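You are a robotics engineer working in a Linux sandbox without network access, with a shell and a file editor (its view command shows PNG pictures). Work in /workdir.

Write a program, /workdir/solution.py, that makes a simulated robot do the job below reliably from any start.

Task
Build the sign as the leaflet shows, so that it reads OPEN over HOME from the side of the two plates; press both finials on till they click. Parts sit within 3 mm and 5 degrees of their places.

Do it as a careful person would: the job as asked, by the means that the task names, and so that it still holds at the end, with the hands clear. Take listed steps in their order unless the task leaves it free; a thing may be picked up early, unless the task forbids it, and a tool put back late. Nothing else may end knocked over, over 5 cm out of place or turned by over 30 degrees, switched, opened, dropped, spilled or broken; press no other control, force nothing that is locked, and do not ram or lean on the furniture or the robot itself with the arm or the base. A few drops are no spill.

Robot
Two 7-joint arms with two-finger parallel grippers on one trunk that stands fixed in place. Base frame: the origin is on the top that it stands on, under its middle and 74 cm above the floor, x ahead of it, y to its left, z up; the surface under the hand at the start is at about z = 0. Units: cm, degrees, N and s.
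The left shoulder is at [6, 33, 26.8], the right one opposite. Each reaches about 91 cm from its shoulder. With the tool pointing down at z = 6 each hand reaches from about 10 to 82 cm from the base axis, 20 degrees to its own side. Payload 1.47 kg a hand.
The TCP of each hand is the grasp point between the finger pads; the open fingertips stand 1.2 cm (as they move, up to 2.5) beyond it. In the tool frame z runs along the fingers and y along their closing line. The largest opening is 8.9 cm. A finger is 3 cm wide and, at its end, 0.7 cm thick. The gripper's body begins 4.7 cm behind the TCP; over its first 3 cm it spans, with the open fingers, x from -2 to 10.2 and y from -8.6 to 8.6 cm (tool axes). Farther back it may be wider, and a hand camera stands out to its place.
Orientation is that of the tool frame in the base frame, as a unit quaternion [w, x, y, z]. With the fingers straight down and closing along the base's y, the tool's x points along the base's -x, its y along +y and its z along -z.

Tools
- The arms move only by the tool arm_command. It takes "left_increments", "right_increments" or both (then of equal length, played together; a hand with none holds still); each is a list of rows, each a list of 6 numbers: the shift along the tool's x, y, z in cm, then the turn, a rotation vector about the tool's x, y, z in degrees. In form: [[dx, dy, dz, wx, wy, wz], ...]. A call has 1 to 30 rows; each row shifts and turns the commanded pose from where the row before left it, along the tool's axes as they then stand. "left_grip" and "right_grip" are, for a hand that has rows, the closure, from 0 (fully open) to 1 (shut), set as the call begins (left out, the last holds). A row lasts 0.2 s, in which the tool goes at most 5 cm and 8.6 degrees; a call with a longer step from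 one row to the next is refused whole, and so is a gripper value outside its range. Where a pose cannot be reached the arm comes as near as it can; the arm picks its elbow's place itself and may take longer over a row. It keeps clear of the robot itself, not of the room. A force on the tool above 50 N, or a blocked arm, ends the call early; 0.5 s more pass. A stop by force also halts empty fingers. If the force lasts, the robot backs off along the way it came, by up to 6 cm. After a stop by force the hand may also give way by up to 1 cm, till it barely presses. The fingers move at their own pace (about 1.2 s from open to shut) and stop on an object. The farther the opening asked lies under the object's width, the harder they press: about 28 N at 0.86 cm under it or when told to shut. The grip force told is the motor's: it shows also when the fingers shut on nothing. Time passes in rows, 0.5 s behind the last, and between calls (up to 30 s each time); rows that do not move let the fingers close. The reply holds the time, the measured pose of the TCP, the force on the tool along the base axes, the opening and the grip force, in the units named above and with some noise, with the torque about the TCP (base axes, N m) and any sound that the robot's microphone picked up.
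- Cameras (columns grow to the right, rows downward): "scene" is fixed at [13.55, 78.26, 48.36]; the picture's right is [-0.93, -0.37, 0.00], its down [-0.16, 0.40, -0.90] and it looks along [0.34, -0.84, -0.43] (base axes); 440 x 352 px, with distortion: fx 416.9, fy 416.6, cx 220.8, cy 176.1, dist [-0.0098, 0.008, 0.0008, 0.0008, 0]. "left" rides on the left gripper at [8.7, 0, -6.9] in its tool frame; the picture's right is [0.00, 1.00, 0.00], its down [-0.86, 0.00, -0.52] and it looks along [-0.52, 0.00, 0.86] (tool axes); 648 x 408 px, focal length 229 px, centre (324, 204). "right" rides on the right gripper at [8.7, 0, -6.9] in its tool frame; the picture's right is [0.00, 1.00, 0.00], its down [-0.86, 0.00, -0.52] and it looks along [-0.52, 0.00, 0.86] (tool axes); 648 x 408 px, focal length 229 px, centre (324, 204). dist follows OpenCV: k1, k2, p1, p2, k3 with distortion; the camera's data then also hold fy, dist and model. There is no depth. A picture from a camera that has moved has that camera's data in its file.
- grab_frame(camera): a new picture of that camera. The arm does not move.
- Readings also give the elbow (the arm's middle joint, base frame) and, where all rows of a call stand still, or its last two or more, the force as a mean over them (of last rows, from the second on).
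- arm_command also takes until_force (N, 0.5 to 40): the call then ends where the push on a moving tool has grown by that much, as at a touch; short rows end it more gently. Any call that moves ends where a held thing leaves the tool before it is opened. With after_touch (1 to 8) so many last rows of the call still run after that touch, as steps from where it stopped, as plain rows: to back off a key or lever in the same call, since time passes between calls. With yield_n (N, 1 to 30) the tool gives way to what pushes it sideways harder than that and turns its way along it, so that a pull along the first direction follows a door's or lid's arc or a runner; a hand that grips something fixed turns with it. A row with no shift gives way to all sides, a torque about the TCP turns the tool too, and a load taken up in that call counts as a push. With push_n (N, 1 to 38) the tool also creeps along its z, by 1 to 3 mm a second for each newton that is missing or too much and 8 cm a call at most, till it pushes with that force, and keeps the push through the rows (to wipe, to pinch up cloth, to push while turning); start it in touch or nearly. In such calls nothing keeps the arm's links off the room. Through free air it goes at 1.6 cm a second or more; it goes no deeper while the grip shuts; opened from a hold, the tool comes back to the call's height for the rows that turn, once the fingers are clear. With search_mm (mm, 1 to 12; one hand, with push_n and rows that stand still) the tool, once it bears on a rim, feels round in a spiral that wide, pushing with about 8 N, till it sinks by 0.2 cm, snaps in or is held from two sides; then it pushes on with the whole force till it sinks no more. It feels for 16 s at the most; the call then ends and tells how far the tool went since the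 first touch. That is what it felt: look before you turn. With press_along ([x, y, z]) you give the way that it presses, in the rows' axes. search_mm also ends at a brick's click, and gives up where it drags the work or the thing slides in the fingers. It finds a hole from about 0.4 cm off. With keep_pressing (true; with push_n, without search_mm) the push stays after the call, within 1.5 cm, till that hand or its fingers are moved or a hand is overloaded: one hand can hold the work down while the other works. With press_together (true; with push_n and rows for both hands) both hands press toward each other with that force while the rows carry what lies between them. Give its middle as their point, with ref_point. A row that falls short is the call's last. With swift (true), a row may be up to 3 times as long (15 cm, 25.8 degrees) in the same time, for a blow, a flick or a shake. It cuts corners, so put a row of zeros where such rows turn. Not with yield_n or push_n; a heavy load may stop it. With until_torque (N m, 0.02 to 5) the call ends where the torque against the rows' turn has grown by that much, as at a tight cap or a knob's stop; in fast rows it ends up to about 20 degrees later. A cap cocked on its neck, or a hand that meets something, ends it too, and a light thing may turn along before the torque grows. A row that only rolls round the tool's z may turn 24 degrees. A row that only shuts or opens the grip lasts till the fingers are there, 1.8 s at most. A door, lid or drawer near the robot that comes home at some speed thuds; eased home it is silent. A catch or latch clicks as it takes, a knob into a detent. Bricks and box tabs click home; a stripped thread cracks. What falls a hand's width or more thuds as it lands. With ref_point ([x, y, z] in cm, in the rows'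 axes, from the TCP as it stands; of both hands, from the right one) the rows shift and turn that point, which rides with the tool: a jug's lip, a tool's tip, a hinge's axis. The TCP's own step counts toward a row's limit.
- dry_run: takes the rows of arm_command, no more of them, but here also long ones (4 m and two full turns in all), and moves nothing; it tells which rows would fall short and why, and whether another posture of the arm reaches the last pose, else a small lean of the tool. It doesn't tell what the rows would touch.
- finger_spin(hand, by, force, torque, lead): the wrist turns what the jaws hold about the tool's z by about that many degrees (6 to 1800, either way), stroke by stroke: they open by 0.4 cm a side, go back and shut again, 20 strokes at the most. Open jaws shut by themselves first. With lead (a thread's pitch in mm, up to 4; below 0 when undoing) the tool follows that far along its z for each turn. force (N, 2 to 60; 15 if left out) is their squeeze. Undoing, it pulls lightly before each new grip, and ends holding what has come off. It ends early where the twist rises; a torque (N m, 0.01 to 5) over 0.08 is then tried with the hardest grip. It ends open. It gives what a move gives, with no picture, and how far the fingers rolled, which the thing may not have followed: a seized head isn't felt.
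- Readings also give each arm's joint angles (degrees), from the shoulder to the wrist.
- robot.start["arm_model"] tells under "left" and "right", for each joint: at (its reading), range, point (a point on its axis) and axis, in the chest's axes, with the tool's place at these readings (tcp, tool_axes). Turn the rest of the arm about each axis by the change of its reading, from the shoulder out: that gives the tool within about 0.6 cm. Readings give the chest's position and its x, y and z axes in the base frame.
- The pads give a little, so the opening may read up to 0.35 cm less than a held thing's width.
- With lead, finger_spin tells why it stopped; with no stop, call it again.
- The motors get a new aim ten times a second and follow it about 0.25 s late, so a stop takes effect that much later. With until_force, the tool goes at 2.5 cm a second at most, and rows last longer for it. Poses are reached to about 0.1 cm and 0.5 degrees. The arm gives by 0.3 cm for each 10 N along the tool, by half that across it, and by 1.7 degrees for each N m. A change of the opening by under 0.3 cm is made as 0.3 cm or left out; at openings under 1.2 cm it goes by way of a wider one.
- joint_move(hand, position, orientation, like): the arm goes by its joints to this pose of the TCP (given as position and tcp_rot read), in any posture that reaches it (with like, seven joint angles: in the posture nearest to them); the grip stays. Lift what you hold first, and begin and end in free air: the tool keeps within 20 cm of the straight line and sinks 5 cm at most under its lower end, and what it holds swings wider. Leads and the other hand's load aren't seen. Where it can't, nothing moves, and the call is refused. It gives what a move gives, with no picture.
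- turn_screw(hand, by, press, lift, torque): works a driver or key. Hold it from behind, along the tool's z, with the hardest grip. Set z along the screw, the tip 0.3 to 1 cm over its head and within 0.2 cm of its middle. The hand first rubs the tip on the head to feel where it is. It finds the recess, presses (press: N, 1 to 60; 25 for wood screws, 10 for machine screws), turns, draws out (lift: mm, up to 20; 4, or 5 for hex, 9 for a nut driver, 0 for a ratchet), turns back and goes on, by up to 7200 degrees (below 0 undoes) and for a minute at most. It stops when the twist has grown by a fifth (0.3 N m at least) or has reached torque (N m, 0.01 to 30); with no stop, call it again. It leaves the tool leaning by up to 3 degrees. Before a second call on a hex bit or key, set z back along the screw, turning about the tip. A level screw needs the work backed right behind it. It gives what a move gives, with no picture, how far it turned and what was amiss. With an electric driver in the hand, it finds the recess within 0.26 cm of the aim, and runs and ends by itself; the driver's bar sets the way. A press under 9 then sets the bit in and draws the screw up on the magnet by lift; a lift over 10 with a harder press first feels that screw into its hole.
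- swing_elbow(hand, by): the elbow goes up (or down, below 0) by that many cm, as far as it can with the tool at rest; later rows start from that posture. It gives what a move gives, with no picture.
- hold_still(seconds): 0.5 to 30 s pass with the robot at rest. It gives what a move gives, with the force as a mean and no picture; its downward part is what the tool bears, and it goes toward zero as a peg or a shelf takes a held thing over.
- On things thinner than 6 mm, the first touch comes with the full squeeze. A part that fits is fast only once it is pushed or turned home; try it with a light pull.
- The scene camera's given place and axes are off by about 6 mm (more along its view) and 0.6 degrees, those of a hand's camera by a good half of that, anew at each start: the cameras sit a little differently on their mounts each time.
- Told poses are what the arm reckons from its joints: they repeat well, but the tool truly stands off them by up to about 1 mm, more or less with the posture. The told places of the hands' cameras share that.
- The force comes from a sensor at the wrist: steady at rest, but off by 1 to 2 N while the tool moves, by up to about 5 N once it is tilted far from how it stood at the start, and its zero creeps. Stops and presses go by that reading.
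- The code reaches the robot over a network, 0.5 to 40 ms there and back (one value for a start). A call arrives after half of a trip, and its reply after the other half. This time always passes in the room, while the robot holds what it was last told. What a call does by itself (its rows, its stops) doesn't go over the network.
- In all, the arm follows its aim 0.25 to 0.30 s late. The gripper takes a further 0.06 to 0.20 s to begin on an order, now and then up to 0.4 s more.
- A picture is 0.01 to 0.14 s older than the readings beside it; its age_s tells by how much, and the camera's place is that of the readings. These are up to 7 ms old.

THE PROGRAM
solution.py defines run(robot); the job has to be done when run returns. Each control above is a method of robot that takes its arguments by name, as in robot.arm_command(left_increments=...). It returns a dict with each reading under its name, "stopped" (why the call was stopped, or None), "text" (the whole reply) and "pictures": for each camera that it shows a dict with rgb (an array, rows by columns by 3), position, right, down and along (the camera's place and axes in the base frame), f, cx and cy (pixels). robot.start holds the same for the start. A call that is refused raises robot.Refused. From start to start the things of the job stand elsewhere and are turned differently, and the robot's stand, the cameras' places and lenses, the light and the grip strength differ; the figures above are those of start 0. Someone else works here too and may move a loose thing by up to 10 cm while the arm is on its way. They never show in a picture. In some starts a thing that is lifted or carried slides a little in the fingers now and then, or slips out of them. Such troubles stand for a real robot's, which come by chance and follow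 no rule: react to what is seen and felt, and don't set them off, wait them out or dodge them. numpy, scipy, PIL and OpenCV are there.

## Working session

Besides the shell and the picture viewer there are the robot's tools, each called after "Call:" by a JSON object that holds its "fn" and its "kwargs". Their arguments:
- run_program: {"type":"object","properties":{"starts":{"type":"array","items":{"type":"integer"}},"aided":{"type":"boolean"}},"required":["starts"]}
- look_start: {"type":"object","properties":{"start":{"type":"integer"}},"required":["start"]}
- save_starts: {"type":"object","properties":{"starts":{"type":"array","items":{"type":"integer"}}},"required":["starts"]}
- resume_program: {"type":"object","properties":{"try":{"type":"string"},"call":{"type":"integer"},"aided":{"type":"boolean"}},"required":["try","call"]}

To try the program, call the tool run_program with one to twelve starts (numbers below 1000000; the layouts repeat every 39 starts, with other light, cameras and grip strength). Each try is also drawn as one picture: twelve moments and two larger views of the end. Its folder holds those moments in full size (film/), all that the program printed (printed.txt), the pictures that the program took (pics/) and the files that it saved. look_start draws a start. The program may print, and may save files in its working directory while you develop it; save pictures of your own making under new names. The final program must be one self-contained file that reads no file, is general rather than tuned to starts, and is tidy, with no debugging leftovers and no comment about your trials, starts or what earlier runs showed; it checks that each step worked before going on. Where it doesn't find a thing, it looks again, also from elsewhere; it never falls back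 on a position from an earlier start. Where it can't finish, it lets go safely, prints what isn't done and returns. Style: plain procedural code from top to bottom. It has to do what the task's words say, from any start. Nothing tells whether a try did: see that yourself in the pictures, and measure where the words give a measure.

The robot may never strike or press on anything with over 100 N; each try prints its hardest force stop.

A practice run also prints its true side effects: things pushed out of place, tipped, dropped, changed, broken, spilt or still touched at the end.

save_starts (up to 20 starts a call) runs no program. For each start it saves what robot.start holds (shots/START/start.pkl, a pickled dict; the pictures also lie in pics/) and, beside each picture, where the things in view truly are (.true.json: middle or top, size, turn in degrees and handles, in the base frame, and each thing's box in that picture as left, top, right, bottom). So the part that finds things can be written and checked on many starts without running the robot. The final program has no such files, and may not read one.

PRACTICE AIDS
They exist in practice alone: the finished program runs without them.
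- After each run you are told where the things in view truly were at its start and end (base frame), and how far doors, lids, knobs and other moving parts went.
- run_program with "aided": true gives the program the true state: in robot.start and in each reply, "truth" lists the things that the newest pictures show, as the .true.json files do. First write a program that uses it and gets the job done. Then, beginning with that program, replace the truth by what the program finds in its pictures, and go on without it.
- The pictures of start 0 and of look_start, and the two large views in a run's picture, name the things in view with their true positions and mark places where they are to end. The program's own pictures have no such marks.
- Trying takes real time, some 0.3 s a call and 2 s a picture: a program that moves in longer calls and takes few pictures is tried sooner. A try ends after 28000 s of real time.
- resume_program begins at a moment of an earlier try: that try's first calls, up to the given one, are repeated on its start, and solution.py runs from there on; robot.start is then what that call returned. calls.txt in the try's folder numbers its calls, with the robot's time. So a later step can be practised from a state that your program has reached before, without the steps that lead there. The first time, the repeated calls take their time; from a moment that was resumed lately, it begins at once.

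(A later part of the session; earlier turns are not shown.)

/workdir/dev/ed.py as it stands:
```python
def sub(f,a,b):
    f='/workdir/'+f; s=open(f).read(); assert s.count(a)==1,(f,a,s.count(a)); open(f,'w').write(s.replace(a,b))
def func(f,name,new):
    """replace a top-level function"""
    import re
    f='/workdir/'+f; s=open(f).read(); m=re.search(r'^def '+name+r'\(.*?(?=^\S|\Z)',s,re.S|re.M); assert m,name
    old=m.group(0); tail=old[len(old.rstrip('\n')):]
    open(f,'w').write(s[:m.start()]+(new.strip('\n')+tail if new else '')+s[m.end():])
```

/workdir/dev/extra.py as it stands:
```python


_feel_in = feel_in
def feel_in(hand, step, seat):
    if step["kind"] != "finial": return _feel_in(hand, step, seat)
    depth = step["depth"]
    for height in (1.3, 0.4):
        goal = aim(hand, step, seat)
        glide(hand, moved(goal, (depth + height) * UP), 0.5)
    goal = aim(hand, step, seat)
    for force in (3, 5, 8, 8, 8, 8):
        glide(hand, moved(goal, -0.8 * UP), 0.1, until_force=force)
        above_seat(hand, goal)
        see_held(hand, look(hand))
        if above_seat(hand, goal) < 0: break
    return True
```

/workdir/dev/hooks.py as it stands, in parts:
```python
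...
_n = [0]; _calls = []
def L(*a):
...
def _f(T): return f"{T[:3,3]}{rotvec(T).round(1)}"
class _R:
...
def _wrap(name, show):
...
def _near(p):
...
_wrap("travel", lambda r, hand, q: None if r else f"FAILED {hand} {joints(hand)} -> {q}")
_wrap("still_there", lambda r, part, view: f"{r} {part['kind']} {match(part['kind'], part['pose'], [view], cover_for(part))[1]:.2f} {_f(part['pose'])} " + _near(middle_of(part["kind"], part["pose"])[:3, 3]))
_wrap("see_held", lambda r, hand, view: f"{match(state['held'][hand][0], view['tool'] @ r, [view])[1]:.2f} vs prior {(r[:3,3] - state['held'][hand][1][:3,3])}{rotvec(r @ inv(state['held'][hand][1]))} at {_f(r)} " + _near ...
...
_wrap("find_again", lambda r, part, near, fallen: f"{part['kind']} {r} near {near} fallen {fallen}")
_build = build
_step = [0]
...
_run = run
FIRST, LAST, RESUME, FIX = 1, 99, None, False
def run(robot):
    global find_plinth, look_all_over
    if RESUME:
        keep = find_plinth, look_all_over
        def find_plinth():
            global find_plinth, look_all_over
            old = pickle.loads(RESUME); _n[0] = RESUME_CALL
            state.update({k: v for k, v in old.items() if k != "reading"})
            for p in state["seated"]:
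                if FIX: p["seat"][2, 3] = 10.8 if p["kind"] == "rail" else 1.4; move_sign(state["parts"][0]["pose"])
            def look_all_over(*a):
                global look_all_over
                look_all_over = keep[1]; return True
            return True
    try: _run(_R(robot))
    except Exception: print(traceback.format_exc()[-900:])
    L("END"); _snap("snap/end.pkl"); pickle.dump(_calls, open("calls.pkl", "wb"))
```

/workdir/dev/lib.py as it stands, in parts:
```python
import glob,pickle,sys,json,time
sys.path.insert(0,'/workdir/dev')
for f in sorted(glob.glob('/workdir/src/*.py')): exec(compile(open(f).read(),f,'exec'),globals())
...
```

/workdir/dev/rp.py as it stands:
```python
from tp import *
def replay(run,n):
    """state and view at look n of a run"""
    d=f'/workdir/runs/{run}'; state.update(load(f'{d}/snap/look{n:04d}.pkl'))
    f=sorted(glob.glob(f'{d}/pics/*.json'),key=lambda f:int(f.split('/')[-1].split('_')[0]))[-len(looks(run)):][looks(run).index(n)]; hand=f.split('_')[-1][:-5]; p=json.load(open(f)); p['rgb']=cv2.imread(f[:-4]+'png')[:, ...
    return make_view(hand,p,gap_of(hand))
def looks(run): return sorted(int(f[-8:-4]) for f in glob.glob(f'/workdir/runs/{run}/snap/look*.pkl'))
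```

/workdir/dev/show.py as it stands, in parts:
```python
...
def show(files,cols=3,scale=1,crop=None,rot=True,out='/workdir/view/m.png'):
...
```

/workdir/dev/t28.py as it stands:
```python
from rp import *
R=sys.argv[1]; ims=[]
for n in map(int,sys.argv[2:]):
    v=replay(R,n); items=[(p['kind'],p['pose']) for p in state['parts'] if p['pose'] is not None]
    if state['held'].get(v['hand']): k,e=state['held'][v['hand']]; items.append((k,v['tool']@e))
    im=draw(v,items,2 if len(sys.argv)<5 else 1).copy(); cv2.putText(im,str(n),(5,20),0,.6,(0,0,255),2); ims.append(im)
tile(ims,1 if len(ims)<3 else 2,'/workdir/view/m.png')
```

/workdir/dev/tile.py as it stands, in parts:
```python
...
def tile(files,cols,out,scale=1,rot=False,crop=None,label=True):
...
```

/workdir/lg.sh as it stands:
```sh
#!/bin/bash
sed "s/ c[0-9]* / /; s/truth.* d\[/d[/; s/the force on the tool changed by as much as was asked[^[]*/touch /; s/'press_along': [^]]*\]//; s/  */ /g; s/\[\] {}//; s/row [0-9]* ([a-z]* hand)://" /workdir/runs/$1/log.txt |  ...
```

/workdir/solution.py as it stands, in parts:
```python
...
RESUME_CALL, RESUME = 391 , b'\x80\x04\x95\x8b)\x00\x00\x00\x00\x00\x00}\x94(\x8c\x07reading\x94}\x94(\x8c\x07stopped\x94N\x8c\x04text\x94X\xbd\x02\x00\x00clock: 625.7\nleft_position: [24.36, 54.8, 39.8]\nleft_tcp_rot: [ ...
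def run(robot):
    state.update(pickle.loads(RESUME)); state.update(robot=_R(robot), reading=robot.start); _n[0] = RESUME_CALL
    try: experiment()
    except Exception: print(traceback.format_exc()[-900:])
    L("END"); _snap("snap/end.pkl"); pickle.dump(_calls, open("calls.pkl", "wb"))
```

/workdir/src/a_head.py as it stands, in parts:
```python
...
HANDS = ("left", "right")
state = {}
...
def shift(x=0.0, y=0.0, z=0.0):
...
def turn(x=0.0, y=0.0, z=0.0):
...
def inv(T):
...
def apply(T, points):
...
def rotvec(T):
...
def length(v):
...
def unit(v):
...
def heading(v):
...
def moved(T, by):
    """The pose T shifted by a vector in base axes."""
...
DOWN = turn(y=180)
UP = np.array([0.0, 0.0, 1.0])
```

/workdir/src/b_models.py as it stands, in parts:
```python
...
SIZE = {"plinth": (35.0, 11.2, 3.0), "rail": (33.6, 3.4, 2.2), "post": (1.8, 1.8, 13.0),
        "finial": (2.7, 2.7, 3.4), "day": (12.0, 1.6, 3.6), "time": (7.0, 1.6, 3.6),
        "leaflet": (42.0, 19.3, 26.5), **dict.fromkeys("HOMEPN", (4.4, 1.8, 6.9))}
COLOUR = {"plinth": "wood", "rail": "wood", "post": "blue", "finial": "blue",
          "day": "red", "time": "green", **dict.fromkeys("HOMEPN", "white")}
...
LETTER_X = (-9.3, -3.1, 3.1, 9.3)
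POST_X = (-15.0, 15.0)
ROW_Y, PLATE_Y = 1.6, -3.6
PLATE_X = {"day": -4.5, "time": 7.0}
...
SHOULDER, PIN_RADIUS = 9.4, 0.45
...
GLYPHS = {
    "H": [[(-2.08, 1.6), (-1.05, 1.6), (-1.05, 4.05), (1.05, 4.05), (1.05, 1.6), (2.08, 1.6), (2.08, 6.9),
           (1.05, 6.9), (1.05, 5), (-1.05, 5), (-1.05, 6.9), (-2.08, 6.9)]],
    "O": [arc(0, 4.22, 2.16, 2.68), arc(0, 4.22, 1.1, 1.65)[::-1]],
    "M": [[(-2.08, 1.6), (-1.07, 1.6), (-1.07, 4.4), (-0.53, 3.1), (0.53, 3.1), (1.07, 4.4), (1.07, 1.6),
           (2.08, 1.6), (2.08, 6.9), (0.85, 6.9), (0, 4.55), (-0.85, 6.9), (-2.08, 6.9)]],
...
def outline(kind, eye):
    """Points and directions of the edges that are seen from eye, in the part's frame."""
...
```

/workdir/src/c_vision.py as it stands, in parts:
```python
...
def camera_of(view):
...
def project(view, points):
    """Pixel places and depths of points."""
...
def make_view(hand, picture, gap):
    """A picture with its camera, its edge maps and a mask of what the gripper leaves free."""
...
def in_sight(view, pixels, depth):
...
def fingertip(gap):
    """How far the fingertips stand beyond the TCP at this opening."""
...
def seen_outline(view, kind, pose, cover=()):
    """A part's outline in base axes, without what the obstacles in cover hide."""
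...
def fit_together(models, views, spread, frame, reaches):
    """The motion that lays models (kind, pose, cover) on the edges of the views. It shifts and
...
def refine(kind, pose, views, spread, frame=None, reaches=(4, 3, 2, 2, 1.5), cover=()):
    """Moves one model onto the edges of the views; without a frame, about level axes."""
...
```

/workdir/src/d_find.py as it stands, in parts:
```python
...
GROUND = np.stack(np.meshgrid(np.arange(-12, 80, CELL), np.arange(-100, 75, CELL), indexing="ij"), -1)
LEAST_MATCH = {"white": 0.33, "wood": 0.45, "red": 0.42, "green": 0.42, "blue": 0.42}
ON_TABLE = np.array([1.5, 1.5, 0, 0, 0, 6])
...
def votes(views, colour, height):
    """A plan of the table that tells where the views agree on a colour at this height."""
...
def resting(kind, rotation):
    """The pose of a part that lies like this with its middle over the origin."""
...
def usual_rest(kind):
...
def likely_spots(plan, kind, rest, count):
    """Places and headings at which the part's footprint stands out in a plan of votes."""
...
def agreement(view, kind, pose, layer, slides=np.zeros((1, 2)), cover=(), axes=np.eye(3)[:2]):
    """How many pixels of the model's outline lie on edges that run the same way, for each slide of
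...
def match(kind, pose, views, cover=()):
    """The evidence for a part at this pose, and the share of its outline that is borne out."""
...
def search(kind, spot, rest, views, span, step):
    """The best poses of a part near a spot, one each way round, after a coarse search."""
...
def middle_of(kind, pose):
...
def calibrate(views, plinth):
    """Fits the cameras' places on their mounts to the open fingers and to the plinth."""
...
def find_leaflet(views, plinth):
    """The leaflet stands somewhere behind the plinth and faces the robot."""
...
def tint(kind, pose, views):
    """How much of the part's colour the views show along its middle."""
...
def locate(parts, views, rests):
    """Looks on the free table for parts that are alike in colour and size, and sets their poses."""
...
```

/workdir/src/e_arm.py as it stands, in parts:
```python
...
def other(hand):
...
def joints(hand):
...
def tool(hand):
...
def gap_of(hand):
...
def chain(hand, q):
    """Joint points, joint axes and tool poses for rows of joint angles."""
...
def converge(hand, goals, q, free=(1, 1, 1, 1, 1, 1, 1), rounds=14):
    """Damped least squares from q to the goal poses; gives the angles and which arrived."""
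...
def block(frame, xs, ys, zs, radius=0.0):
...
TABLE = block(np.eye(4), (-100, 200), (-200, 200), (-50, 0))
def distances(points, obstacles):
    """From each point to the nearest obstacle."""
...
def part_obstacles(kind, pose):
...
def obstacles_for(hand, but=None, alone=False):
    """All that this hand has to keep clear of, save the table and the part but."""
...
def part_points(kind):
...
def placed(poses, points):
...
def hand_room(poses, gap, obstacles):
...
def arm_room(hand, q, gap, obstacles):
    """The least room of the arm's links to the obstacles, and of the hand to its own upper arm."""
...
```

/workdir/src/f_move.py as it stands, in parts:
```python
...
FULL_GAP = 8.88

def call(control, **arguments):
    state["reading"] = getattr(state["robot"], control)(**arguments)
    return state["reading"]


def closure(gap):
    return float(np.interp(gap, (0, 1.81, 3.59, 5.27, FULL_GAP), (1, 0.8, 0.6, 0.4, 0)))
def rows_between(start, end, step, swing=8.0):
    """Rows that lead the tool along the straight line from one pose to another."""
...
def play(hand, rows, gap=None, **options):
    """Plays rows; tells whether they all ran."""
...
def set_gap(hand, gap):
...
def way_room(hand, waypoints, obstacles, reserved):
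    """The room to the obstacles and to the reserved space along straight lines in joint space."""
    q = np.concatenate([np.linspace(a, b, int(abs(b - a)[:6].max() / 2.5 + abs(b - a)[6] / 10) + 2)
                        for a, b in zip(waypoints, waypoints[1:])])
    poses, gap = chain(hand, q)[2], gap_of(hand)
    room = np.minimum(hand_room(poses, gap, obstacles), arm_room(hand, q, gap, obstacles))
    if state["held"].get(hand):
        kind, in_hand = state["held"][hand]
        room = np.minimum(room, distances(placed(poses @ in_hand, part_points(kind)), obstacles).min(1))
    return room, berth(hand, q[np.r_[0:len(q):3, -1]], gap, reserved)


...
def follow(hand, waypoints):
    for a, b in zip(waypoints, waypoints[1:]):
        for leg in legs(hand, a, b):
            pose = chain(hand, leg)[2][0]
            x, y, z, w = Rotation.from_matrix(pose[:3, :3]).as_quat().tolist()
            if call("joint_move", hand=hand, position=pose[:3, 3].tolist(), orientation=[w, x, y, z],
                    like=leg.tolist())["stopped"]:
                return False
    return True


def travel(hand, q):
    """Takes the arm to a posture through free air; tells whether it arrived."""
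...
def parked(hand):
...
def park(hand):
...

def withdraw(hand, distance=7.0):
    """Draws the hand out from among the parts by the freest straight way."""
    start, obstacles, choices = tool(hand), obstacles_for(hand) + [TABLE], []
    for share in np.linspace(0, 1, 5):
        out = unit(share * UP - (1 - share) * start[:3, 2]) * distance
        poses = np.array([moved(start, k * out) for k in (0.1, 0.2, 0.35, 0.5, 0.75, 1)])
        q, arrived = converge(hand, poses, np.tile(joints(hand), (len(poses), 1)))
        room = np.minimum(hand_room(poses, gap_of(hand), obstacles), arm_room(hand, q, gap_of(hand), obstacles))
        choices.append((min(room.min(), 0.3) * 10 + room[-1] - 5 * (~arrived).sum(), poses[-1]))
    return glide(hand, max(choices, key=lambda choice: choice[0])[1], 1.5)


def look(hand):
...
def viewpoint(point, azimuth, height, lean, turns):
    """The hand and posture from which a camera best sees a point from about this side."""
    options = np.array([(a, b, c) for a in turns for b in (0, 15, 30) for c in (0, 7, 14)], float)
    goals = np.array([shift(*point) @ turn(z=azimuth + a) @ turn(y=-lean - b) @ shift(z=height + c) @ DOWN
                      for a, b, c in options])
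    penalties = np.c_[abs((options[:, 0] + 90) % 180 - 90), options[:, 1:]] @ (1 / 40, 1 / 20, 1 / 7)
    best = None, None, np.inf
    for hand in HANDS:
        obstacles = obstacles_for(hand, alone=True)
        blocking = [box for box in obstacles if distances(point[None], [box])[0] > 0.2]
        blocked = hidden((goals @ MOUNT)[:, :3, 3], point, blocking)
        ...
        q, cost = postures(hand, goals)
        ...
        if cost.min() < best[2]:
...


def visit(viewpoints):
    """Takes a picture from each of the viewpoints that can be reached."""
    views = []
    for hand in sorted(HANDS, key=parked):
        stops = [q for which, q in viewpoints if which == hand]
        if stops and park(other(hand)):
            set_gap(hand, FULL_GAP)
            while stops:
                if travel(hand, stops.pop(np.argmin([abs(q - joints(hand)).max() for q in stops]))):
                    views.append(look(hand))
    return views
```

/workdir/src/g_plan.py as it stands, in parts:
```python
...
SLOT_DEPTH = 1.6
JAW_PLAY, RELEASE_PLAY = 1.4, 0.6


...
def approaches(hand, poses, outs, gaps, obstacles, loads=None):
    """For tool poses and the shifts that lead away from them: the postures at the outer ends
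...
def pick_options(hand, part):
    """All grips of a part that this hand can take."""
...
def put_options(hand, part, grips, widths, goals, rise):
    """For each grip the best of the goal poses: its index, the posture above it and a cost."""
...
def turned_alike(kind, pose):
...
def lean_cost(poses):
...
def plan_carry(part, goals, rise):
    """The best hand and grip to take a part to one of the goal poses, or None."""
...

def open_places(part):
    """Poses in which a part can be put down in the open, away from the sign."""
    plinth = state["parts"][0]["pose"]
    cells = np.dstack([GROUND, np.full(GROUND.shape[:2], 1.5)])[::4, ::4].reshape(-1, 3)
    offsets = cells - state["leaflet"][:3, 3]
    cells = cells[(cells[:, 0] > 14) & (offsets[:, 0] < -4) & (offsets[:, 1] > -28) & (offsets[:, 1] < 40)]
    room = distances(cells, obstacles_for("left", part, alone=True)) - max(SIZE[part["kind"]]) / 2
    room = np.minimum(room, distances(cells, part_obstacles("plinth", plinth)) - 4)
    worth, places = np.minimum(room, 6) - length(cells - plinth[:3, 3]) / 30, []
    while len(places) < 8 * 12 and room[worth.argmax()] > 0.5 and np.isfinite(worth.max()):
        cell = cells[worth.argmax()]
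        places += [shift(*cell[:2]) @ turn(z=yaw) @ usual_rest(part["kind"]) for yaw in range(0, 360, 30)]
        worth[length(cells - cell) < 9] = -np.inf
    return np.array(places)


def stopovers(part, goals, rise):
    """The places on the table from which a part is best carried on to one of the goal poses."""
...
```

```bash
cd /workdir/dev && : > extra.py && python3 - <<'E'
from ed import *
# ---- moving
func('src/f_move.py','call','''
def call(control, **arguments):
    state["reading"] = getattr(state["robot"], control)(**arguments)
    state["clicks"] += any(sound in str(state["reading"].get("heard")) for sound in ("snap", "click"))
    return state["reading"]
''')
func('src/f_move.py','glide','''
def near(a, b, distance, angle):
    return length(a[:3, 3] - b[:3, 3]) < distance and length(rotvec(inv(a) @ b)) < angle


def glide(hand, goal, step=3.0, gap=None, **options):
    """Moves the tool straight to a pose; tells whether it got there. Rows count from the pose
    that was last commanded, where that is known."""
    aimed = moved(state["aimed"][hand], state["bias"][hand])
    ran = play(hand, rows_between(aimed if near(aimed, tool(hand), 0.15, 0.7) else tool(hand), goal, step), gap, **options)
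    state["aimed"][hand] = moved(goal if ran else tool(hand), -state["bias"][hand])
    return ran and near(tool(hand), goal, 0.5, 2.5)
''')
sub('src/f_move.py','''    if state["held"].get(hand):
        kind, in_hand = state["held"][hand]
        room = np.minimum(room, distances(placed(poses @ in_hand, part_points(kind)), obstacles).min(1))
''','''    load = state["load"]
    if load and load["hand"] == hand:
        room = np.minimum(room, distances(placed(poses @ load["pose"], part_points(load["kind"])), obstacles).min(1))
''')
sub('src/f_move.py','''            pose = chain(hand, leg)[2][0]
''','''            state["aimed"][hand] = pose = chain(hand, leg)[2][0]
''')
func('src/f_move.py','withdraw','''
def go_to(hand, q, gap):
    """Parks the other arm and takes this one to a posture, with its fingers at this opening."""
    if not park(other(hand)):
        return False
    set_gap(hand, gap)
    return travel(hand, q)


def withdraw(hand, distance=7.0):
    """Draws the hand out from among the parts by the freest straight way."""
    start, obstacles, choices = tool(hand), obstacles_for(hand) + [TABLE], []
    for share in np.linspace(0, 1, 5):
        out = unit(share * UP - (1 - share) * start[:3, 2]) * distance
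        poses = np.array([moved(start, k * out) for k in (0.1, 0.2, 0.35, 0.5, 0.75, 1)])
        q, arrived = converge(hand, poses, np.tile(joints(hand), (len(poses), 1)))
        room = np.minimum(hand_room(poses, gap_of(hand), obstacles), arm_room(hand, q, gap_of(hand), obstacles))
        choices.append((min(room.min(), 0.3) * 10 + room[-1] - 5 * (~arrived).sum(), poses[-1]))
    return glide(hand, max(choices, key=lambda choice: choice[0])[1], 1.5)
''')
func('src/f_move.py','visit','''
def visit(viewpoints):
    """Takes a picture from each of the viewpoints that can be reached."""
    views = []
    for hand in sorted(HANDS, key=parked):
        stops = [q for which, q in viewpoints if which == hand]
        while stops:
            if go_to(hand, stops.pop(np.argmin([abs(q - joints(hand)).max() for q in stops])), FULL_GAP):
                views.append(look(hand))
    return views
''')
# ---- planning
func('src/g_plan.py','open_places','''
def open_places(part):
    """Poses in which a part can be put down in the open, away from the sign."""
    plinth = state["parts"][0]["pose"]
    cells = np.dstack([GROUND, np.full(GROUND.shape[:2], 1.5)])[::4, ::4].reshape(-1, 3)
    offsets = cells - state["leaflet"][:3, 3]
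    cells = cells[(cells[:, 0] > 14) & (offsets[:, 0] < -4) & (offsets[:, 1] > -28) & (offsets[:, 1] < 40)]
    room = distances(cells, obstacles_for("left", part, alone=True)) - max(SIZE[part["kind"]]) / 2
    room = np.minimum(room, distances(cells, [block(plinth, (-17.5, 17.5), (-5.6, 40), (0, 3))]) - 4)
    worth, places = np.minimum(room, 6) - length(cells - plinth[:3, 3]) / 30, []
    while len(places) < 8 * 12 and room[worth.argmax()] > 0.5 and np.isfinite(worth.max()):
        cell = cells[worth.argmax()]
        places += [shift(*cell[:2]) @ turn(z=yaw) @ usual_rest(part["kind"]) for yaw in range(0, 360, 30)]
        worth[length(cells - cell) < 9] = -np.inf
    return np.array(places).reshape(-1, 4, 4)
''')
s=open('/workdir/src/g_plan.py').read().rstrip('\n')+'''


def pick_cost(part, among):
    """The cost of the best grip of a part, if only these other parts were there."""
    parts, state["parts"] = state["parts"], among
    cost = min([option["cost"] for hand in HANDS for option in pick_options(hand, part)], default=np.inf)
    state["parts"] = parts
    return cost


def shut_in_by(kind, pose):
    """The loose parts that would be hard to take once a part of this kind stands at this pose."""
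    sign = state["parts"][:1] + state["seated"]
    return [part for part in loose() if distances(part["pose"][:3, 3], part_obstacles(kind, pose)) < 20
            and pick_cost(part, sign + [{"kind": kind, "pose": pose}]) > max(HARD_GRIP, pick_cost(part, sign) + 1)]


def loose():
    return [part for part in state["parts"][1:] if part["pose"] is not None and "seat" not in part]
'''
open('/workdir/src/g_plan.py','w').write(s)
sub('src/g_plan.py','JAW_PLAY, RELEASE_PLAY = 1.4, 0.6','JAW_PLAY, RELEASE_PLAY = 1.4, 0.6\nHARD_GRIP, HARD_CARRY = 8, 11')
sub('src/g_plan.py','''    best = None
    for hand in HANDS:
        options''','''    best = None
    for hand in HANDS if len(goals) else ():
        options''')
E
cat > /workdir/src/h_look.py <<'E'


# ---------------------------------------------------------------- looking round

# Places over the table, from the plinth, and the ways in which the camera faces there.
STATIONS = ((12, 32, 180), (12, 26, 60), (-2, 40, 110), (-16, 32, 160), (-14, 16, -110), (8, 8, 130),
            (-18, -4, 180), (10, -4, -60), (12, -26, -130), (-2, -30, -70), (-16, -24, -160), (-16, -8, -70))
GROUPS = (["rail"], ["day"], ["time"], ["post"], ["finial"], list(GLYPHS))


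def best_plinth(views):
    finds = [find for spot in likely_spots(votes(views, "wood", 3.0), "plinth", np.eye(4), 3)
             for find in search("plinth", spot, np.eye(4), views, 2.0, 0.4) if find["match"][1] > 0.45]
    return max(finds, key=lambda find: find["match"][0])["pose"] if finds else None


def find_plinth():
    """Finds the plinth and the leaflet behind it, from the start or else from high above."""
    views = [make_view(hand, state["reading"]["pictures"][hand], gap_of(hand)) for hand in HANDS]
    for y in (0, -35, 30, None):
        pose = best_plinth(views)
        if pose is not None:
            leaflet, share = find_leaflet(views, pose)
            if share > 0.35:
                state["parts"][0]["pose"], state["leaflet"] = pose, leaflet
                return True
        if y is not None:
            views += visit([viewpoint(np.array([32.0, y, 0]), 0, 32, 0, (0, -30, 30))])
    return False


def tour(stations, middle, height):
    return visit([viewpoint(middle * (1, 1, 0) + (x, y, 0), azimuth, height, 0, (0, -30, 30))
                  for x, y, azimuth in stations])


def face_on(kind, pose):
    return viewpoint(middle_of(kind, pose)[:3, 3], heading(pose[:3, 1]), 13, 15, (0, -25, 25, 180, 155, 205))


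def lost():
    return [part for part in state["parts"] if part["pose"] is None]


def identify(views, fallen):
    """Finds the lost parts in these views; letters that are in doubt get a look at their faces."""
    for kinds in GROUPS:
        parts = [part for part in lost() if part["kind"] in kinds]
        if parts:
            rests = rests_of(parts[0]["kind"]) if fallen else [usual_rest(parts[0]["kind"])]
            locate(parts, views, rests)
            doubtful = [part for part in parts if part["kind"] in GLYPHS and part["pose"] is not None and not part["sure"]]
            if doubtful:
                views += visit([face_on(part["kind"], part["pose"]) for part in doubtful])
                for part in doubtful:
                    part["pose"] = None
                locate([part for part in lost() if part["kind"] in kinds], views, rests)
    for part in loose():
        y = middle_of(part["kind"], part["pose"])[1, 3] - state["leaflet"][1, 3]
        state["sides"] = min(state["sides"][0], y - 7), max(state["sides"][1], y + 5)
    return not lost()


def look_all_over(views, fallen):
    """Tours the table, from other sides each time, till all parts are found."""
    for turn_by, nearer in ((0, 0), (100, 8), (-100, 3)):
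        stations = [(x - nearer, y, azimuth + turn_by) for x, y, azimuth in STATIONS]
        views += tour(stations, state["parts"][0]["pose"][:3, 3], 26)
        if not state["calibrated"] and {view["hand"] for view in views} == set(HANDS):
            calibrate(views, state["parts"][0])
            state["calibrated"] = True
        if identify(views, fallen):
            return True
    return False


def find_again(parts, spot, fallen):
    """Looks for parts that aren't where they were: first round that spot, then all over."""
    for part in parts:
        part["pose"] = None
    views = tour([(0, 0, azimuth) for azimuth in (0, 90, 180, 270)], spot, 22)
    return identify(views, fallen) or look_all_over(views, True)


def rests_of(kind):
    """The ways in which a part can come to lie."""
    turns = [turn(y=90), np.eye(4)] if kind == "post" else [turn(y=85), np.eye(4)] if kind == "finial" else [
        np.eye(4), turn(x=90), turn(x=-90)]
    return [resting(kind, rotation) for rotation in turns]


# ---------------------------------------------------------------- watching parts

IN_HAND = np.array([0.2, 0.03, 0.1, 0.3, 1.5, 0.3])
SLID = np.array([0.6, 0.03, 0.6, 0.3, 8.0, 0.3])
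SIGN_PLAY = np.array([0.3, 0.3, 0.15, 0.15, 0.15, 0.6])
SEAT_PLAY = np.array([0.08, 0.08, 0.3, 2.0, 2.0, 1.0])
ANYHOW = np.array([0.6, 0.6, 0.6, 10.0, 10.0, 6.0])


def cover_for(part):
    """What may hide a part's edges."""
    return [box for each in state["parts"] if each is not part and each["pose"] is not None
            for box in part_obstacles(each["kind"], each["pose"])]


def best_slide(models, view, axes, span):
    """The shift along two axes that best lays models (kind, pose, cover) on a view's edges."""
    slides = np.mgrid[-10:11, -10:11].reshape(2, -1).T / 10
    found = sum(agreement(view, kind, pose, "coarse", slides * span, cover, axes)[0] for kind, pose, cover in models)
    return shift(*slides[np.argmax(found * (1 - 0.15 * length(slides)))] * span @ axes)


def refit(part, view):
    """The best pose of a loose part near its known one, and how well the view bears it out."""
    kind, cover = part["kind"], cover_for(part)
    pose = best_slide([(kind, part["pose"], cover)], view, np.eye(3)[:2], 1.0) @ part["pose"]
    pose = refine(kind, pose, [view], ON_TABLE / (3, 3, 1, 1, 1, 2), middle_of(kind, pose), cover=cover)
    return pose, match(kind, pose, [view], cover)[1] / LEAST_MATCH[COLOUR[kind]]


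def still_there(part, view):
    """Refines a loose part's pose in a close view; tells whether it shows there."""
    pose, borne_out = refit(part, view)
    there = borne_out > 1 and tint(part["kind"], pose, [view]) > 0.4
    if there:
        part["pose"] = pose
    return there


def vanished(part, view):
    """Whether a view shows well that a loose part isn't in its place."""
    kind, pose = part["kind"], part["pose"]
    whole = len(outline(kind, apply(inv(pose), camera_of(view)[:3, 3]))[0])
    shown = in_sight(view, *project(view, seen_outline(view, kind, pose, cover_for(part))[0])).sum()
    return length(pose[:3, 3] - view["tool"][:3, 3]) < 22 and shown > 0.7 * whole and refit(part, view)[1] < 0.6


def see_held(view):
    """Notes where the held part is in the hand. It may have slid or swung between the pads."""
    load = state["load"]
    kind, expected = load["kind"], view["tool"] @ load["pose"]
    pads, cover = view["tool"] @ shift(z=1.5), cover_for(None)
    pose = refine(kind, expected, [view], IN_HAND, pads, cover=cover)
    slides, tried = np.mgrid[-2:2.01:0.2, -2:2.01:0.2].reshape(2, -1).T, []
    for angle in np.arange(-8, 9) * 26 / max(SIZE[kind]):
        swung = pads @ turn(y=angle) @ inv(pads) @ expected
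        found, sought = agreement(view, kind, swung, "coarse", slides, cover, pads[:3, [0, 2]].T)
        tried.append((found.max() - 0.15 * sought, moved(swung, pads[:3, [0, 2]] @ slides[found.argmax()])))
    rival = refine(kind, max(tried, key=lambda entry: entry[0])[1], [view], SLID, pads, cover=cover)
    (evidence, share), (rival_evidence, rival_share) = (match(kind, each, [view], cover) for each in (pose, rival))
    if rival_share > share + 0.08 and rival_evidence > evidence + 25:
        pose = rival
    elif near(pose, expected, 0.12, 1.2):
        pose = moved(pose @ turn(*rotvec(inv(pose) @ expected) / 2), (expected - pose)[:3, 3] / 2)
    load["pose"] = inv(view["tool"]) @ pose


def moved_models(models, motion):
    return [(kind, motion @ pose, [(motion @ middle, half, radius) for middle, half, radius in cover])
            for kind, pose, cover in models]


def see_sign(view, cover):
    """How the plinth and all that sits on it stand off their known places in this view, or None."""
    plinth = state["parts"][0]
    models = [(part["kind"], part["pose"], cover + cover_for(part)) for part in [plinth] + state["seated"]]
    slid = best_slide(models, view, view["told"][:3, :2].T, 0.6)
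    motion = fit_together(moved_models(models, slid), [view], SIGN_PLAY, slid @ plinth["pose"], (4, 3, 2, 2, 1.5)) @ slid
    found, sought = np.sum([np.hstack(agreement(view, kind, pose, "fine", cover=boxes))
                            for kind, pose, boxes in moved_models(models, motion)], 0)
    state["dbg"] = found, sought
    return motion if found > 0.35 * sought else None


def see_base(base, view, cover):
    """The pose of the plinth or the rail as this view shows it, or None. Their places are noted."""
    motion = see_sign(view, cover)
    if motion is None:
        return None
    plinth = state["parts"][0]
    shown, pose = motion @ plinth["pose"], motion @ base["pose"]
    if base is not plinth:
        pose = refine(base["kind"], pose, [view], np.array([0.1, 0.1, 0.03, 0.1, 0.1, 0.3]), reaches=(3, 2, 1.5),
                      cover=cover + cover_for(base))
        base["seat"] = levelled(inv(shown) @ pose, base["seat"][2, 3])
    move_sign(levelled(shown, 0))
    return pose


def levelled(pose, height):
    return shift(*pose[:2, 3], height) @ turn(z=heading(pose[:3, 0]))


def move_sign(pose):
    state["parts"][0]["pose"] = pose
    for part in state["seated"]:
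        part["pose"] = part["base"]["pose"] @ part["seat"]


def find_sign(views):
    """Finds the plinth anew; tells whether it shows."""
    pose = best_plinth(views) if views else None
    if pose is not None:
        move_sign(pose)
    return pose is not None


def sits(part, base, seat, view):
    """Whether a view shows a part in its seat."""
    kind, cover = part["kind"], cover_for(part)
    shown = see_base(base, view, [])
    if shown is None:
        return False
    pose = refine(kind, shown @ seat, [view], SEAT_PLAY, cover=cover)
    share = match(kind, pose, [view], cover)[1]
    state["dbg"] = share, inv(shown @ seat) @ pose
    return share > LEAST_MATCH[COLOUR[kind]] and near(pose, shown @ seat, 0.28, 4.5)
E
cat > /workdir/src/i_job.py <<'E'


# ---------------------------------------------------------------- handling parts

def holding():
    load = state["load"]
    return abs(gap_of(load["hand"]) - load["width"]) < 0.6 and state["reading"][load["hand"] + "_grasp_force"] > 5


def take(part, plan):
    """Grips a part and lifts it; tells whether it is in the hand."""
    hand, spot = plan["hand"], middle_of(part["kind"], part["pose"])[:3, 3]
    if not go_to(hand, plan["posture"], plan["width"] + JAW_PLAY):
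        return False
    for share in (0.45, 0, None):
        view = look(hand)
        gone = [each for each in loose() if (not still_there(each, view) if each is part else vanished(each, view))]
        if share is not None and not gone:
            goal = moved(part["pose"] @ plan["grip"], share * plan["out"])
            gone = [] if glide(hand, goal, 1.2, **({} if share else {"until_force": 6})) else [part]
        if gone:
            withdraw(hand)
            find_again(gone, spot, False)
            return False
    play(hand, [[0.0] * 6], 0)
    state["load"] = {"part": part, "kind": part["kind"], "hand": hand, "width": plan["width"], "origin": part["pose"],
                     "pose": inv(moved(part["pose"] @ plan["grip"], UP * (tool(hand) - goal)[2, 3])) @ part["pose"]}
    part["pose"] = None
    if holding() and glide(hand, moved(tool(hand), plan["out"]), 1.5) and holding():
        see_held(look(hand))
        return True
    give_up_load()
    return False


def bring(goals, rise):
    """Carries the held part to above one of the goal poses; gives the index of that pose, or None."""
    load = state["load"]
    for _ in range(2):
        (index,), (posture,), (cost,) = put_options(load["hand"], load["part"], inv(load["pose"])[None],
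                                                    np.array([load["width"]]), goals, rise)
        if holding() and np.isfinite(cost) and travel(load["hand"], posture) and holding():
            return index
    return None


def open_hand(pose):
    """Releases the held part, which is then at this pose."""
    load, state["load"] = state["load"], None
    set_gap(load["hand"], load["width"] + RELEASE_PLAY)
    load["part"]["pose"] = pose


def put_down(places):
    """Sets the held part down at one of these places; tells whether it did."""
    load = state["load"]
    hand, index = load["hand"], bring(places, 4)
    if index is None:
        return False
    see_held(look(hand))
    goal = places[index] @ inv(load["pose"])
    glide(hand, moved(goal, 0.7 * UP), 1.2)
    glide(hand, moved(goal, -0.4 * UP), 0.2, until_force=3)
    if not holding():
        return False
    open_hand(places[index])
    withdraw(hand)
    return True


def give_up_load():
    """Frees the hand: it sets its part down in the open, or where it was, or just below. A part
    that has left the hand in another way is looked for."""
    load = state["load"]
    hand = load["hand"]
    if holding() and put_down(np.r_[open_places(load["part"]), load["origin"][None]]):
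        return
    if holding():
        glide(hand, moved(tool(hand), -tool(hand)[2, 3] * UP), 0.5, until_force=3)
    spot = tool(hand)[:3, 3]
    open_hand(None)
    withdraw(hand)
    find_again([load["part"]], spot, True)


def move_over(part, places):
    """Takes a part to one of these places on the table; tells whether there was a way to try."""
    plan = plan_carry(part, places, 4)
    if plan and take(part, plan) and not put_down(places):
        give_up_load()
    return plan is not None


def clear_round(part):
    """Moves the nearest loose neighbour of a part away; tells whether there was a way to try."""
    points = apply(part["pose"], part_points(part["kind"]))
    gaps = [(distances(points, part_obstacles(each["kind"], each["pose"])).min(), each)
            for each in loose() if each is not part]
    return any(move_over(each, open_places(each)) for gap, each in sorted(gaps, key=lambda pair: pair[0]) if gap < 8)


# ---------------------------------------------------------------- seating parts

def aim(base, entry):
    """The tool pose that brings the held part to entry on its base, as a new picture shows them."""
    load = state["load"]
    view = look(load["hand"])
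    if not holding():
        return None
    see_held(view)
    shown = see_base(base, view, part_obstacles(load["kind"], view["tool"] @ load["pose"]))
    return None if shown is None else shown @ entry @ inv(load["pose"])


def above(hand, goal):
    return tool(hand)[2, 3] - goal[2, 3]


def feel_in(step, entry):
    """Lowers the held part into its seat; tells whether it got there, or None if the seat doesn't show."""
    hand, depth = state["load"]["hand"], step["depth"]
    for height in (1.3, 0.4, 0.12):
        goal = aim(step["base"], entry)
        if goal is None:
            return None
        glide(hand, moved(goal, (depth + height) * UP), 0.5)
    glide(hand, moved(goal, -0.4 * UP), 0.2, until_force=5)
    if holding() and above(hand, goal) > step["leeway"]:
        play(hand, [[0.0] * 6] * 2, push_n=8, search_mm=3, press_along=(-tool(hand)[2, :3]).tolist())
    return holding() and above(hand, goal) < step["leeway"]


def tip_upright(hand, part, plinth):
    """Pushes a plate that leans in its slot upright with the front finger, so that it drops in. The
    hand leans further as it does so, which keeps it off the rail."""
    tips = shift(*apply(tool(hand), (0, 0, fingertip(gap_of(hand)))))
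    axes = tips @ turn(z=heading(plinth[:3, 0]))
    front = apply(inv(plinth), tips[:3, 3])[1] - gap_of(hand) / 2 * np.cos(np.radians(PLATE_LEAN + 7))
    glide(hand, axes @ shift(0, PLATE_Y - 0.9 - front, -0.1) @ turn(x=7) @ inv(axes) @ tool(hand), 0.15, until_force=4)


def press(part, force):
    """Presses on the top of a part with the shut fingers."""
    top = np.array([0, 0, SIZE[part["kind"]][2]])
    ways_down = np.array([turn(z=yaw) @ turn(y=lean) @ DOWN @ shift(z=-fingertip(0))
                          for yaw in range(0, 360, 30) for lean in (0, 15)])
    poses, options = shift(*apply(part["pose"], top)) @ ways_down, []
    for hand in HANDS:
        q, cost = approaches(hand, poses, np.tile(UP * 4, (len(poses), 1)), np.zeros(len(poses)),
                             obstacles_for(hand, part, alone=True))
        cost += 10 * lean_cost(poses) + 0.4 * parked(hand)
        options.append((cost.min(), hand, q[cost.argmin()], ways_down[cost.argmin()]))
    cost, hand, posture, way = min(options, key=lambda option: option[0])
    if np.isfinite(cost) and go_to(hand, posture, 0):
        see_base(part["base"], look(hand), [])
        goal = shift(*apply(part["pose"], top)) @ way
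        glide(hand, moved(goal, 1.7 * UP), 1.0)
        glide(hand, moved(goal, -1.5 * UP), 0.15, until_force=force)
        glide(hand, moved(goal, 5 * UP), 1.0)


def insert(step):
    """Puts the held part into its seat and lets go; gives that seat, or None if it is still in the hand."""
    load, base = state["load"], step["base"]
    hand, kind = load["hand"], load["kind"]
    for _ in range(3):
        index = bring(step_goals(step), step["depth"] + 2.5)
        if index is None:
            return None
        entry, seat = (turned_alike(kind, step[name])[index] for name in ("entry", "seat"))
        entered = feel_in(step, entry)
        if entered:
            if kind == "finial":
                glide(hand, moved(tool(hand), -0.7 * UP), 0.1, until_force=22)
            open_hand(base["pose"] @ seat)
            if kind in PLATE_X:
                tip_upright(hand, load["part"], base["pose"])
            withdraw(hand)
            return seat
        if not holding():
            return None
        glide(hand, moved(tool(hand), UP * (10 if entered is None else 2.5)), 1.0)
        if entered is None and not find_sign([look(hand)]):
            return None
    return None


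def confirm(part, base, seat, hand):
    """Looks at a part that was just put in, if need be from other sides. Notes it as seated if it
    is, and else finds out where it is."""
    kind, views = part["kind"], [look(hand)]
    for azimuth in (60, 120, None):
        if views and sits(part, base, seat, views[-1]):
            part.update(base=base, seat=seat, pose=base["pose"] @ seat)
            state["seated"].append(part)
            return True
        if azimuth:
            views += visit([viewpoint(middle_of(kind, part["pose"])[:3, 3], heading(base["pose"][:3, 0]) + azimuth,
                                      12, 15, (0, -25, 25))])
    cover = cover_for(part)
    poses = [refine(kind, moved(part["pose"], height * UP), views, ANYHOW, reaches=(8, 6, 4, 3, 2, 2), cover=cover)
             for height in (0, 0.8, 1.6)]
    part["pose"] = max(poses, key=lambda pose: match(kind, pose, views, cover))
    if match(kind, part["pose"], views, cover)[1] < LEAST_MATCH[COLOUR[kind]]:
        find_again([part], part["pose"][:3, 3], True)
    return False


# ---------------------------------------------------------------- the job

PLATE_LEAN = 20


def leaflet_steps():
    """For each step: the part, the base that takes it and its seat there; the pose in which it is
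    let go, how deep it has gone in by then and how far above that it may stop."""
    plinth, rail = state["parts"][:2]
    row = shift(0, ROW_Y, SIZE["plinth"][2] - SLOT_DEPTH)
    top = shift(z=SIZE["rail"][2])
    pin = SIZE["post"][2] - SHOULDER
    steps = [(kind, plinth, row @ shift(x), SLOT_DEPTH) for kind, x in zip("HOME", LETTER_X)]
    steps += [("post", plinth, row @ shift(x), SLOT_DEPTH) for x in POST_X]
    steps += [("rail", plinth, row @ shift(z=SHOULDER), pin)]
    steps += [("finial", rail, top @ shift(x), pin - top[2, 3]) for x in POST_X]
    steps += [(kind, rail, top @ shift(x, 0, -SLOT_DEPTH), SLOT_DEPTH) for kind, x in zip("OPEN", LETTER_X)]
    steps = [{"kind": kind, "base": base, "seat": seat, "entry": seat, "depth": depth,
              "leeway": 0.5 if kind == "finial" else 0.3} for kind, base, seat, depth in steps]
    return steps + [{"kind": kind, "base": plinth, "seat": shift(x, PLATE_Y, row[2, 3]), "depth": 0.5, "leeway": 0.22,
                     "entry": shift(x, PLATE_Y + 0.25, 2.77) @ turn(x=PLATE_LEAN)} for kind, x in PLATE_X.items()]


def step_goals(step):
    return turned_alike(step["kind"], step["base"]["pose"] @ step["entry"])


def attempt(step):
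    """Makes one move towards a step of the leaflet: gives the part if that seated it, False if
    there is more to try, and None if nothing can be done."""
    kind, goals, rise = step["kind"], step_goals(step), step["depth"] + 2.5
    if not any(part["kind"] == kind for part in loose()):
        return False if lost() and look_all_over([], True) else None
    shut_in = shut_in_by(kind, step["base"]["pose"] @ step["seat"])
    parts = [part for part in shut_in if part["kind"] == kind] or [part for part in loose() if part["kind"] == kind]
    plan, part = min(((plan_carry(part, goals, rise), part) for part in parts),
                     key=lambda pair: pair[0]["cost"] if pair[0] else np.inf)
    if any(move_over(each, open_places(each)) or clear_round(each) for each in shut_in if each is not part):
        return False
    if (plan is None or plan["cost"] > HARD_CARRY and not part.get("stopped_over")):
        part["stopped_over"] = True
        if move_over(part, stopovers(part, goals, rise)):
            return False
    if plan is None:
        return False if clear_round(part) else None
    if not take(part, plan):
        return False
    seat = insert(step)
    if seat is None:
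        give_up_load()
        return False
    return confirm(part, step["base"], seat, plan["hand"]) and part


def build(step):
    """Does one step of the leaflet; tells whether it is done."""
    clicks = state["clicks"]
    for _ in range(10):
        part = attempt(step)
        if part is not False:
            break
    if part and step["kind"] == "finial":
        for force in (30, 40):
            if state["clicks"] == clicks:
                press(part, force)
        return state["clicks"] > clicks
    return bool(part)


def run(robot):
    kinds = ["plinth", "rail", "day", "time", "post", "post", "finial", "finial", *"HOMEOPEN"]
    state.update(robot=robot, reading=robot.start, arm_model=robot.start["arm_model"],
                 chest=np.array(robot.start["chest position"]), leaflet=None, sides=(-44, 46), calibrated=False,
                 parts=[{"kind": kind, "pose": None} for kind in kinds], seated=[], load=None, missed=[], clicks=0,
                 dice=np.random.default_rng(0), aimed=dict.fromkeys(HANDS, np.eye(4)),
                 camera_error=dict.fromkeys(HANDS, np.eye(4)), bias=dict.fromkeys(HANDS, np.zeros(3)))
    steps = leaflet_steps()
    if find_plinth():
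        look_all_over([], False)
        while steps and build(steps[0]):
            steps.pop(0)
        for hand in sorted(HANDS, key=parked):
            park(hand)
    print("Not done: " + ", ".join(step["kind"] for step in steps) if steps else "The sign is built.")
E
python3 - <<'E'
import sys; sys.path.insert(0,'/workdir/dev')
s=open('/workdir/dev/hooks.py').read()
a=s.index('_wrap("still_there"'); b=s.index('_build = build')
s=s[:a]+'''_wrap("still_there", lambda r, part, view: f"{r} {part['kind']} {refit(part, view)[1] * LEAST_MATCH[COLOUR[part['kind']]]:.2f} {part['pose'][:3,3]} " + _near(middle_of(part["kind"], part["pose"])[:3, 3]))
_wrap("vanished", lambda r, part, view: None if not r else f"{part['kind']} {refit(part, view)[1]:.2f} {part['pose'][:3,3]} " + _near(middle_of(part["kind"], part["pose"])[:3, 3]))
_see_held = see_held
def see_held(view):
    ld = state["load"]; old = ld["pose"]; _see_held(view); r = ld["pose"]
    L("see_held", f"{match(ld['kind'], view['tool'] @ r, [view], cover_for(None))[1]:.2f} moved {(r[:3,3] - old[:3,3])}{rotvec(r @ inv(old)).round(1)} " + ("" if near(r, old, 0.25, 2.5) else "SLID ") + _near(middle_of(ld['kind'], view['tool'] @ r)[:3, 3]))
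_wrap("see_sign", lambda r, view, cover: f"{state['dbg'][0] / state['dbg'][1]:.2f} of {state['dbg'][1]:.0f} " + ("NONE" if r is None else _f(inv(state["parts"][0]["pose"]) @ r @ state["parts"][0]["pose"])))
_wrap("sits", lambda r, part, base, seat, view: f"{r} {part['kind']} " + (f"{state['dbg'][0]:.2f} {_f(state['dbg'][1])} " if np.ndim(state['dbg'][1]) else "") + _near(middle_of(part["kind"], base["pose"] @ seat)[:3, 3]))
_wrap("aim", lambda r, base, entry: None if r is None else f"miss {tool(state['load']['hand'])[:3,3] - r[:3,3]} {rotvec(tool(state['load']['hand']) @ inv(r))}")
_wrap("above", lambda r, hand, goal: f"{tool(hand)[:3,3] - goal[:3,3]}")
for _name in ("take", "move_over", "clear_round", "confirm", "press"): _wrap(_name, lambda r, part, *a: f"{part['kind']} {r}")
for _name in ("put_down", "feel_in", "give_up_load", "find_sign"): _wrap(_name, lambda r, *a: f"{r}")
_wrap("shut_in_by", lambda r, *a: [p["kind"] for p in r] or None)
_wrap("holding", lambda r: None if r else f"LOST {state['load']['kind']} gap {gap_of(state['load']['hand'])} at {tool(state['load']['hand'])[:3,3]}")
_wrap("find_again", lambda r, parts, near, fallen: f"{[p['kind'] for p in parts]} {r} near {near} fallen {fallen}")
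'''+s[b:]
s=s.replace('''            for p in state["seated"]:
                if FIX: p["seat"][2, 3] = 10.8 if p["kind"] == "rail" else 1.4; move_sign(state["parts"][0]["pose"])
''','')
s=s.replace('''    try: _run(_R(robot))
''','''    if RESUME:
        global leaflet_steps
        _steps = leaflet_steps
        def leaflet_steps():
            find_plinth(); return _steps()
    try: _run(_R(robot))
''')
s=s.replace('''            old = pickle.loads(RESUME); _n[0] = RESUME_CALL
            state.update({k: v for k, v in old.items() if k != "reading"})
''','''            if _n[0] == 0:
                old = pickle.loads(RESUME); _n[0] = RESUME_CALL
                state.update({k: v for k, v in old.items() if k != "reading"})
''')
open('/workdir/dev/hooks.py','w').write(s)
E
cd /workdir; ./mk.sh 99 015_start4 14 end
```

```text
resume call 391
```

Call:
{"fn": "resume_program", "kwargs": {"try": "015_start4", "call": 391, "aided": true}}

```text
start 4: the program ran to its end; ended at 701 s after 53 calls; force stops 0; side effects: none; picture: runs/018_start4/film.png
truly, at the start (base frame, cm): sign plinth middle [39.1, -2.0, 1.5], turned -89.0 degrees; letter rail middle [13.3, -7.6, 1.1], turned 93.0 degrees; block letter middle [50.4, -7.4, 3.4], turned 175.0 degrees; block letter middle [30.8, 34.1, 3.4], turned 42.0 degrees; block letter middle [22.8, 5.1, 3.4], turned -48.0 degrees; block letter middle [14.5, 15.0, 3.4], turned -113.0 degrees; block letter middle [51.0, 8.8, 3.4], turned -91.0 degrees; block letter middle [31.6, 20.2, 3.4], turned 41.0 degrees; block letter middle [20.6, 35.7, 3.4], turned -139.0 degrees; block letter middle [27.5, -11.2, 3.4], turned -16.0 degrees; sign post middle [39.3, -32.8, 0.9], turned 92.0 degrees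; sign post middle [50.1, -34.1, 0.9], turned 104.0 degrees; day plate middle [34.0, -34.8, 1.8], turned 86.0 degrees; time plate middle [26.5, -28.7, 1.8], turned 64.0 degrees; ball finial middle [49.3, -14.7, 1.3], turned 122.0 degrees; ball finial middle [62.4, -37.6, 1.3], turned 122.0 degrees
truly, at the end (base frame, cm): sign plinth middle [39.1, -2.0, 1.5], turned -89.0 degrees; letter rail middle [40.7, -1.9, 11.9], turned -89.0 degrees; block letter middle [40.6, 7.3, 4.8], turned -89.0 degrees; block letter middle [40.7, 7.4, 14.8], turned -89.0 degrees; block letter middle [40.7, -5.0, 4.8], turned -89.0 degrees; block letter middle [40.8, -11.2, 4.8], turned -89.0 degrees; block letter middle [40.7, 1.6, 5.4], turned -89.0 degrees; block letter middle [40.7, 1.2, 14.8], turned -89.0 degrees; block letter middle [40.8, -5.0, 14.8], turned -90.0 degrees; block letter middle [40.9, -11.2, 14.8], turned -90.0 degrees; sign post middle [40.5, 13.1, 7.9], turned 1.0 degrees; sign post middle [40.8, -16.9, 7.9], turned -180.0 degrees; day plate middle [35.4, 2.5, 3.2], turned 91.0 degrees; time plate middle [35.5, -9.0, 3.2], turned 91.0 degrees; ball finial middle [40.8, -16.9, 14.9], turned -13.0 degrees; ball finial middle [40.5, 13.1, 14.9], turned -179.0 degrees
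The sign is built.
```

```bash
cd /workdir && ./lg.sh 018_start4 170 | grep -v "still_\|see_held\|see_sign"; cd dev; sed -i "s/    if state\['held'\].get(v\['hand'\]): k,e=state\['held'\]\[v\['hand'\]\]; items.append((k,v\['tool'\]@e))/    if state.get('load'): items.append((state['load']['kind'],v['tool']@state['load']['pose']))/" t28.py;  python3 t28.py 018_start4 $(ls ../runs/018_start4/snap | grep look | sed 's/look0//; s/.pkl//' | sed -n '3p;8p;11p;16p')
```

```text
391 t626 === STEP 14 day
391 t626 plan_carry day right cost 2.6 grip [ 0. -0. 4.99][-180. -0. 0.] out [0. 0. 8.]
401 t642 take day True
406 t650 aim miss [ 0.12 -0.02 3.01] [ 0.06 -0.21 -0.56]
408 t652 aim miss [ 0.02 -0.02 1.73] [ 0.04 -0.2 -0.17]
410 t654 aim miss [ 0.01 -0.01 0.9 ] [-0.07 -0.32 -0.21]
412 t655 arm_command r {'until_force': 5} stop:  touch [33.93, 2.49, 7.7] F [0.2, -0.3, -0.2] gap 1.58 [] {'stopped in row 5 (right hand)': "the force on the tool changed
412 t656 above [ 0. -0. 0.17]
412 t656 above [ 0. -0. 0.17]
412 t656 feel_in True
414 t658 arm_command r {'until_force': 4} stop: None [34.29, 2.48, 7.62] F [0.1, 0.3, 0.6] gap 2.21 
416 t660 sits True day 0.77 [ 0.04 -0.01 0.08][-1.8 -0.4 0.1] d[ 0.16 -0.03 0. ] yaw 91.0 tilt 0
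416 t660 confirm day True
416 t660 === STEP 15 time
416 t660 plan_carry time right cost 2.8 grip [0.18 0. 5.31][178.5 -0. -23.5] out [0. 0. 8.]
428 t675 take time True
431 t682 aim miss [-0.11 0.07 3.09] [-0.07 0.37 -0.21]
433 t684 aim miss [ 0.02 -0. 1.77] [-0. 0.36 -0.19]
435 t685 aim miss [0.06 0.01 0.83] [-0.36 0.15 -0.22]
437 t687 arm_command r {'until_force': 5} stop:  touch [33.9, -8.86, 8.11] F [0.0, -0.5, 0.2] gap 1.58 [] {'stopped in row 4 (right hand)': "the force on the tool changed
437 t688 above [-0. -0.03 0.33]
438 t688 arm_command r {'push_n': 8, 'search_mm': 3, } stop:  it sank and bears again, or is held from two sides; the com [33.82, -9.01, 7.53] F [0.5, 1.3, 0.3] gap 1.58 
438 t692 above [-0.08 -0.18 -0.25]
438 t692 feel_in True
440 t693 arm_command r {'until_force': 4} stop: None [34.46, -8.99, 7.3] F [0.1, 0.5, 0.0] gap 2.21 
442 t696 sits True time 0.80 [0.01 0. 0.02][-0.4 -0. -0.4] d[ 0.07 -0.05 0. ] yaw 91.0 tilt 0
442 t696 confirm time True
444 t701 END
```

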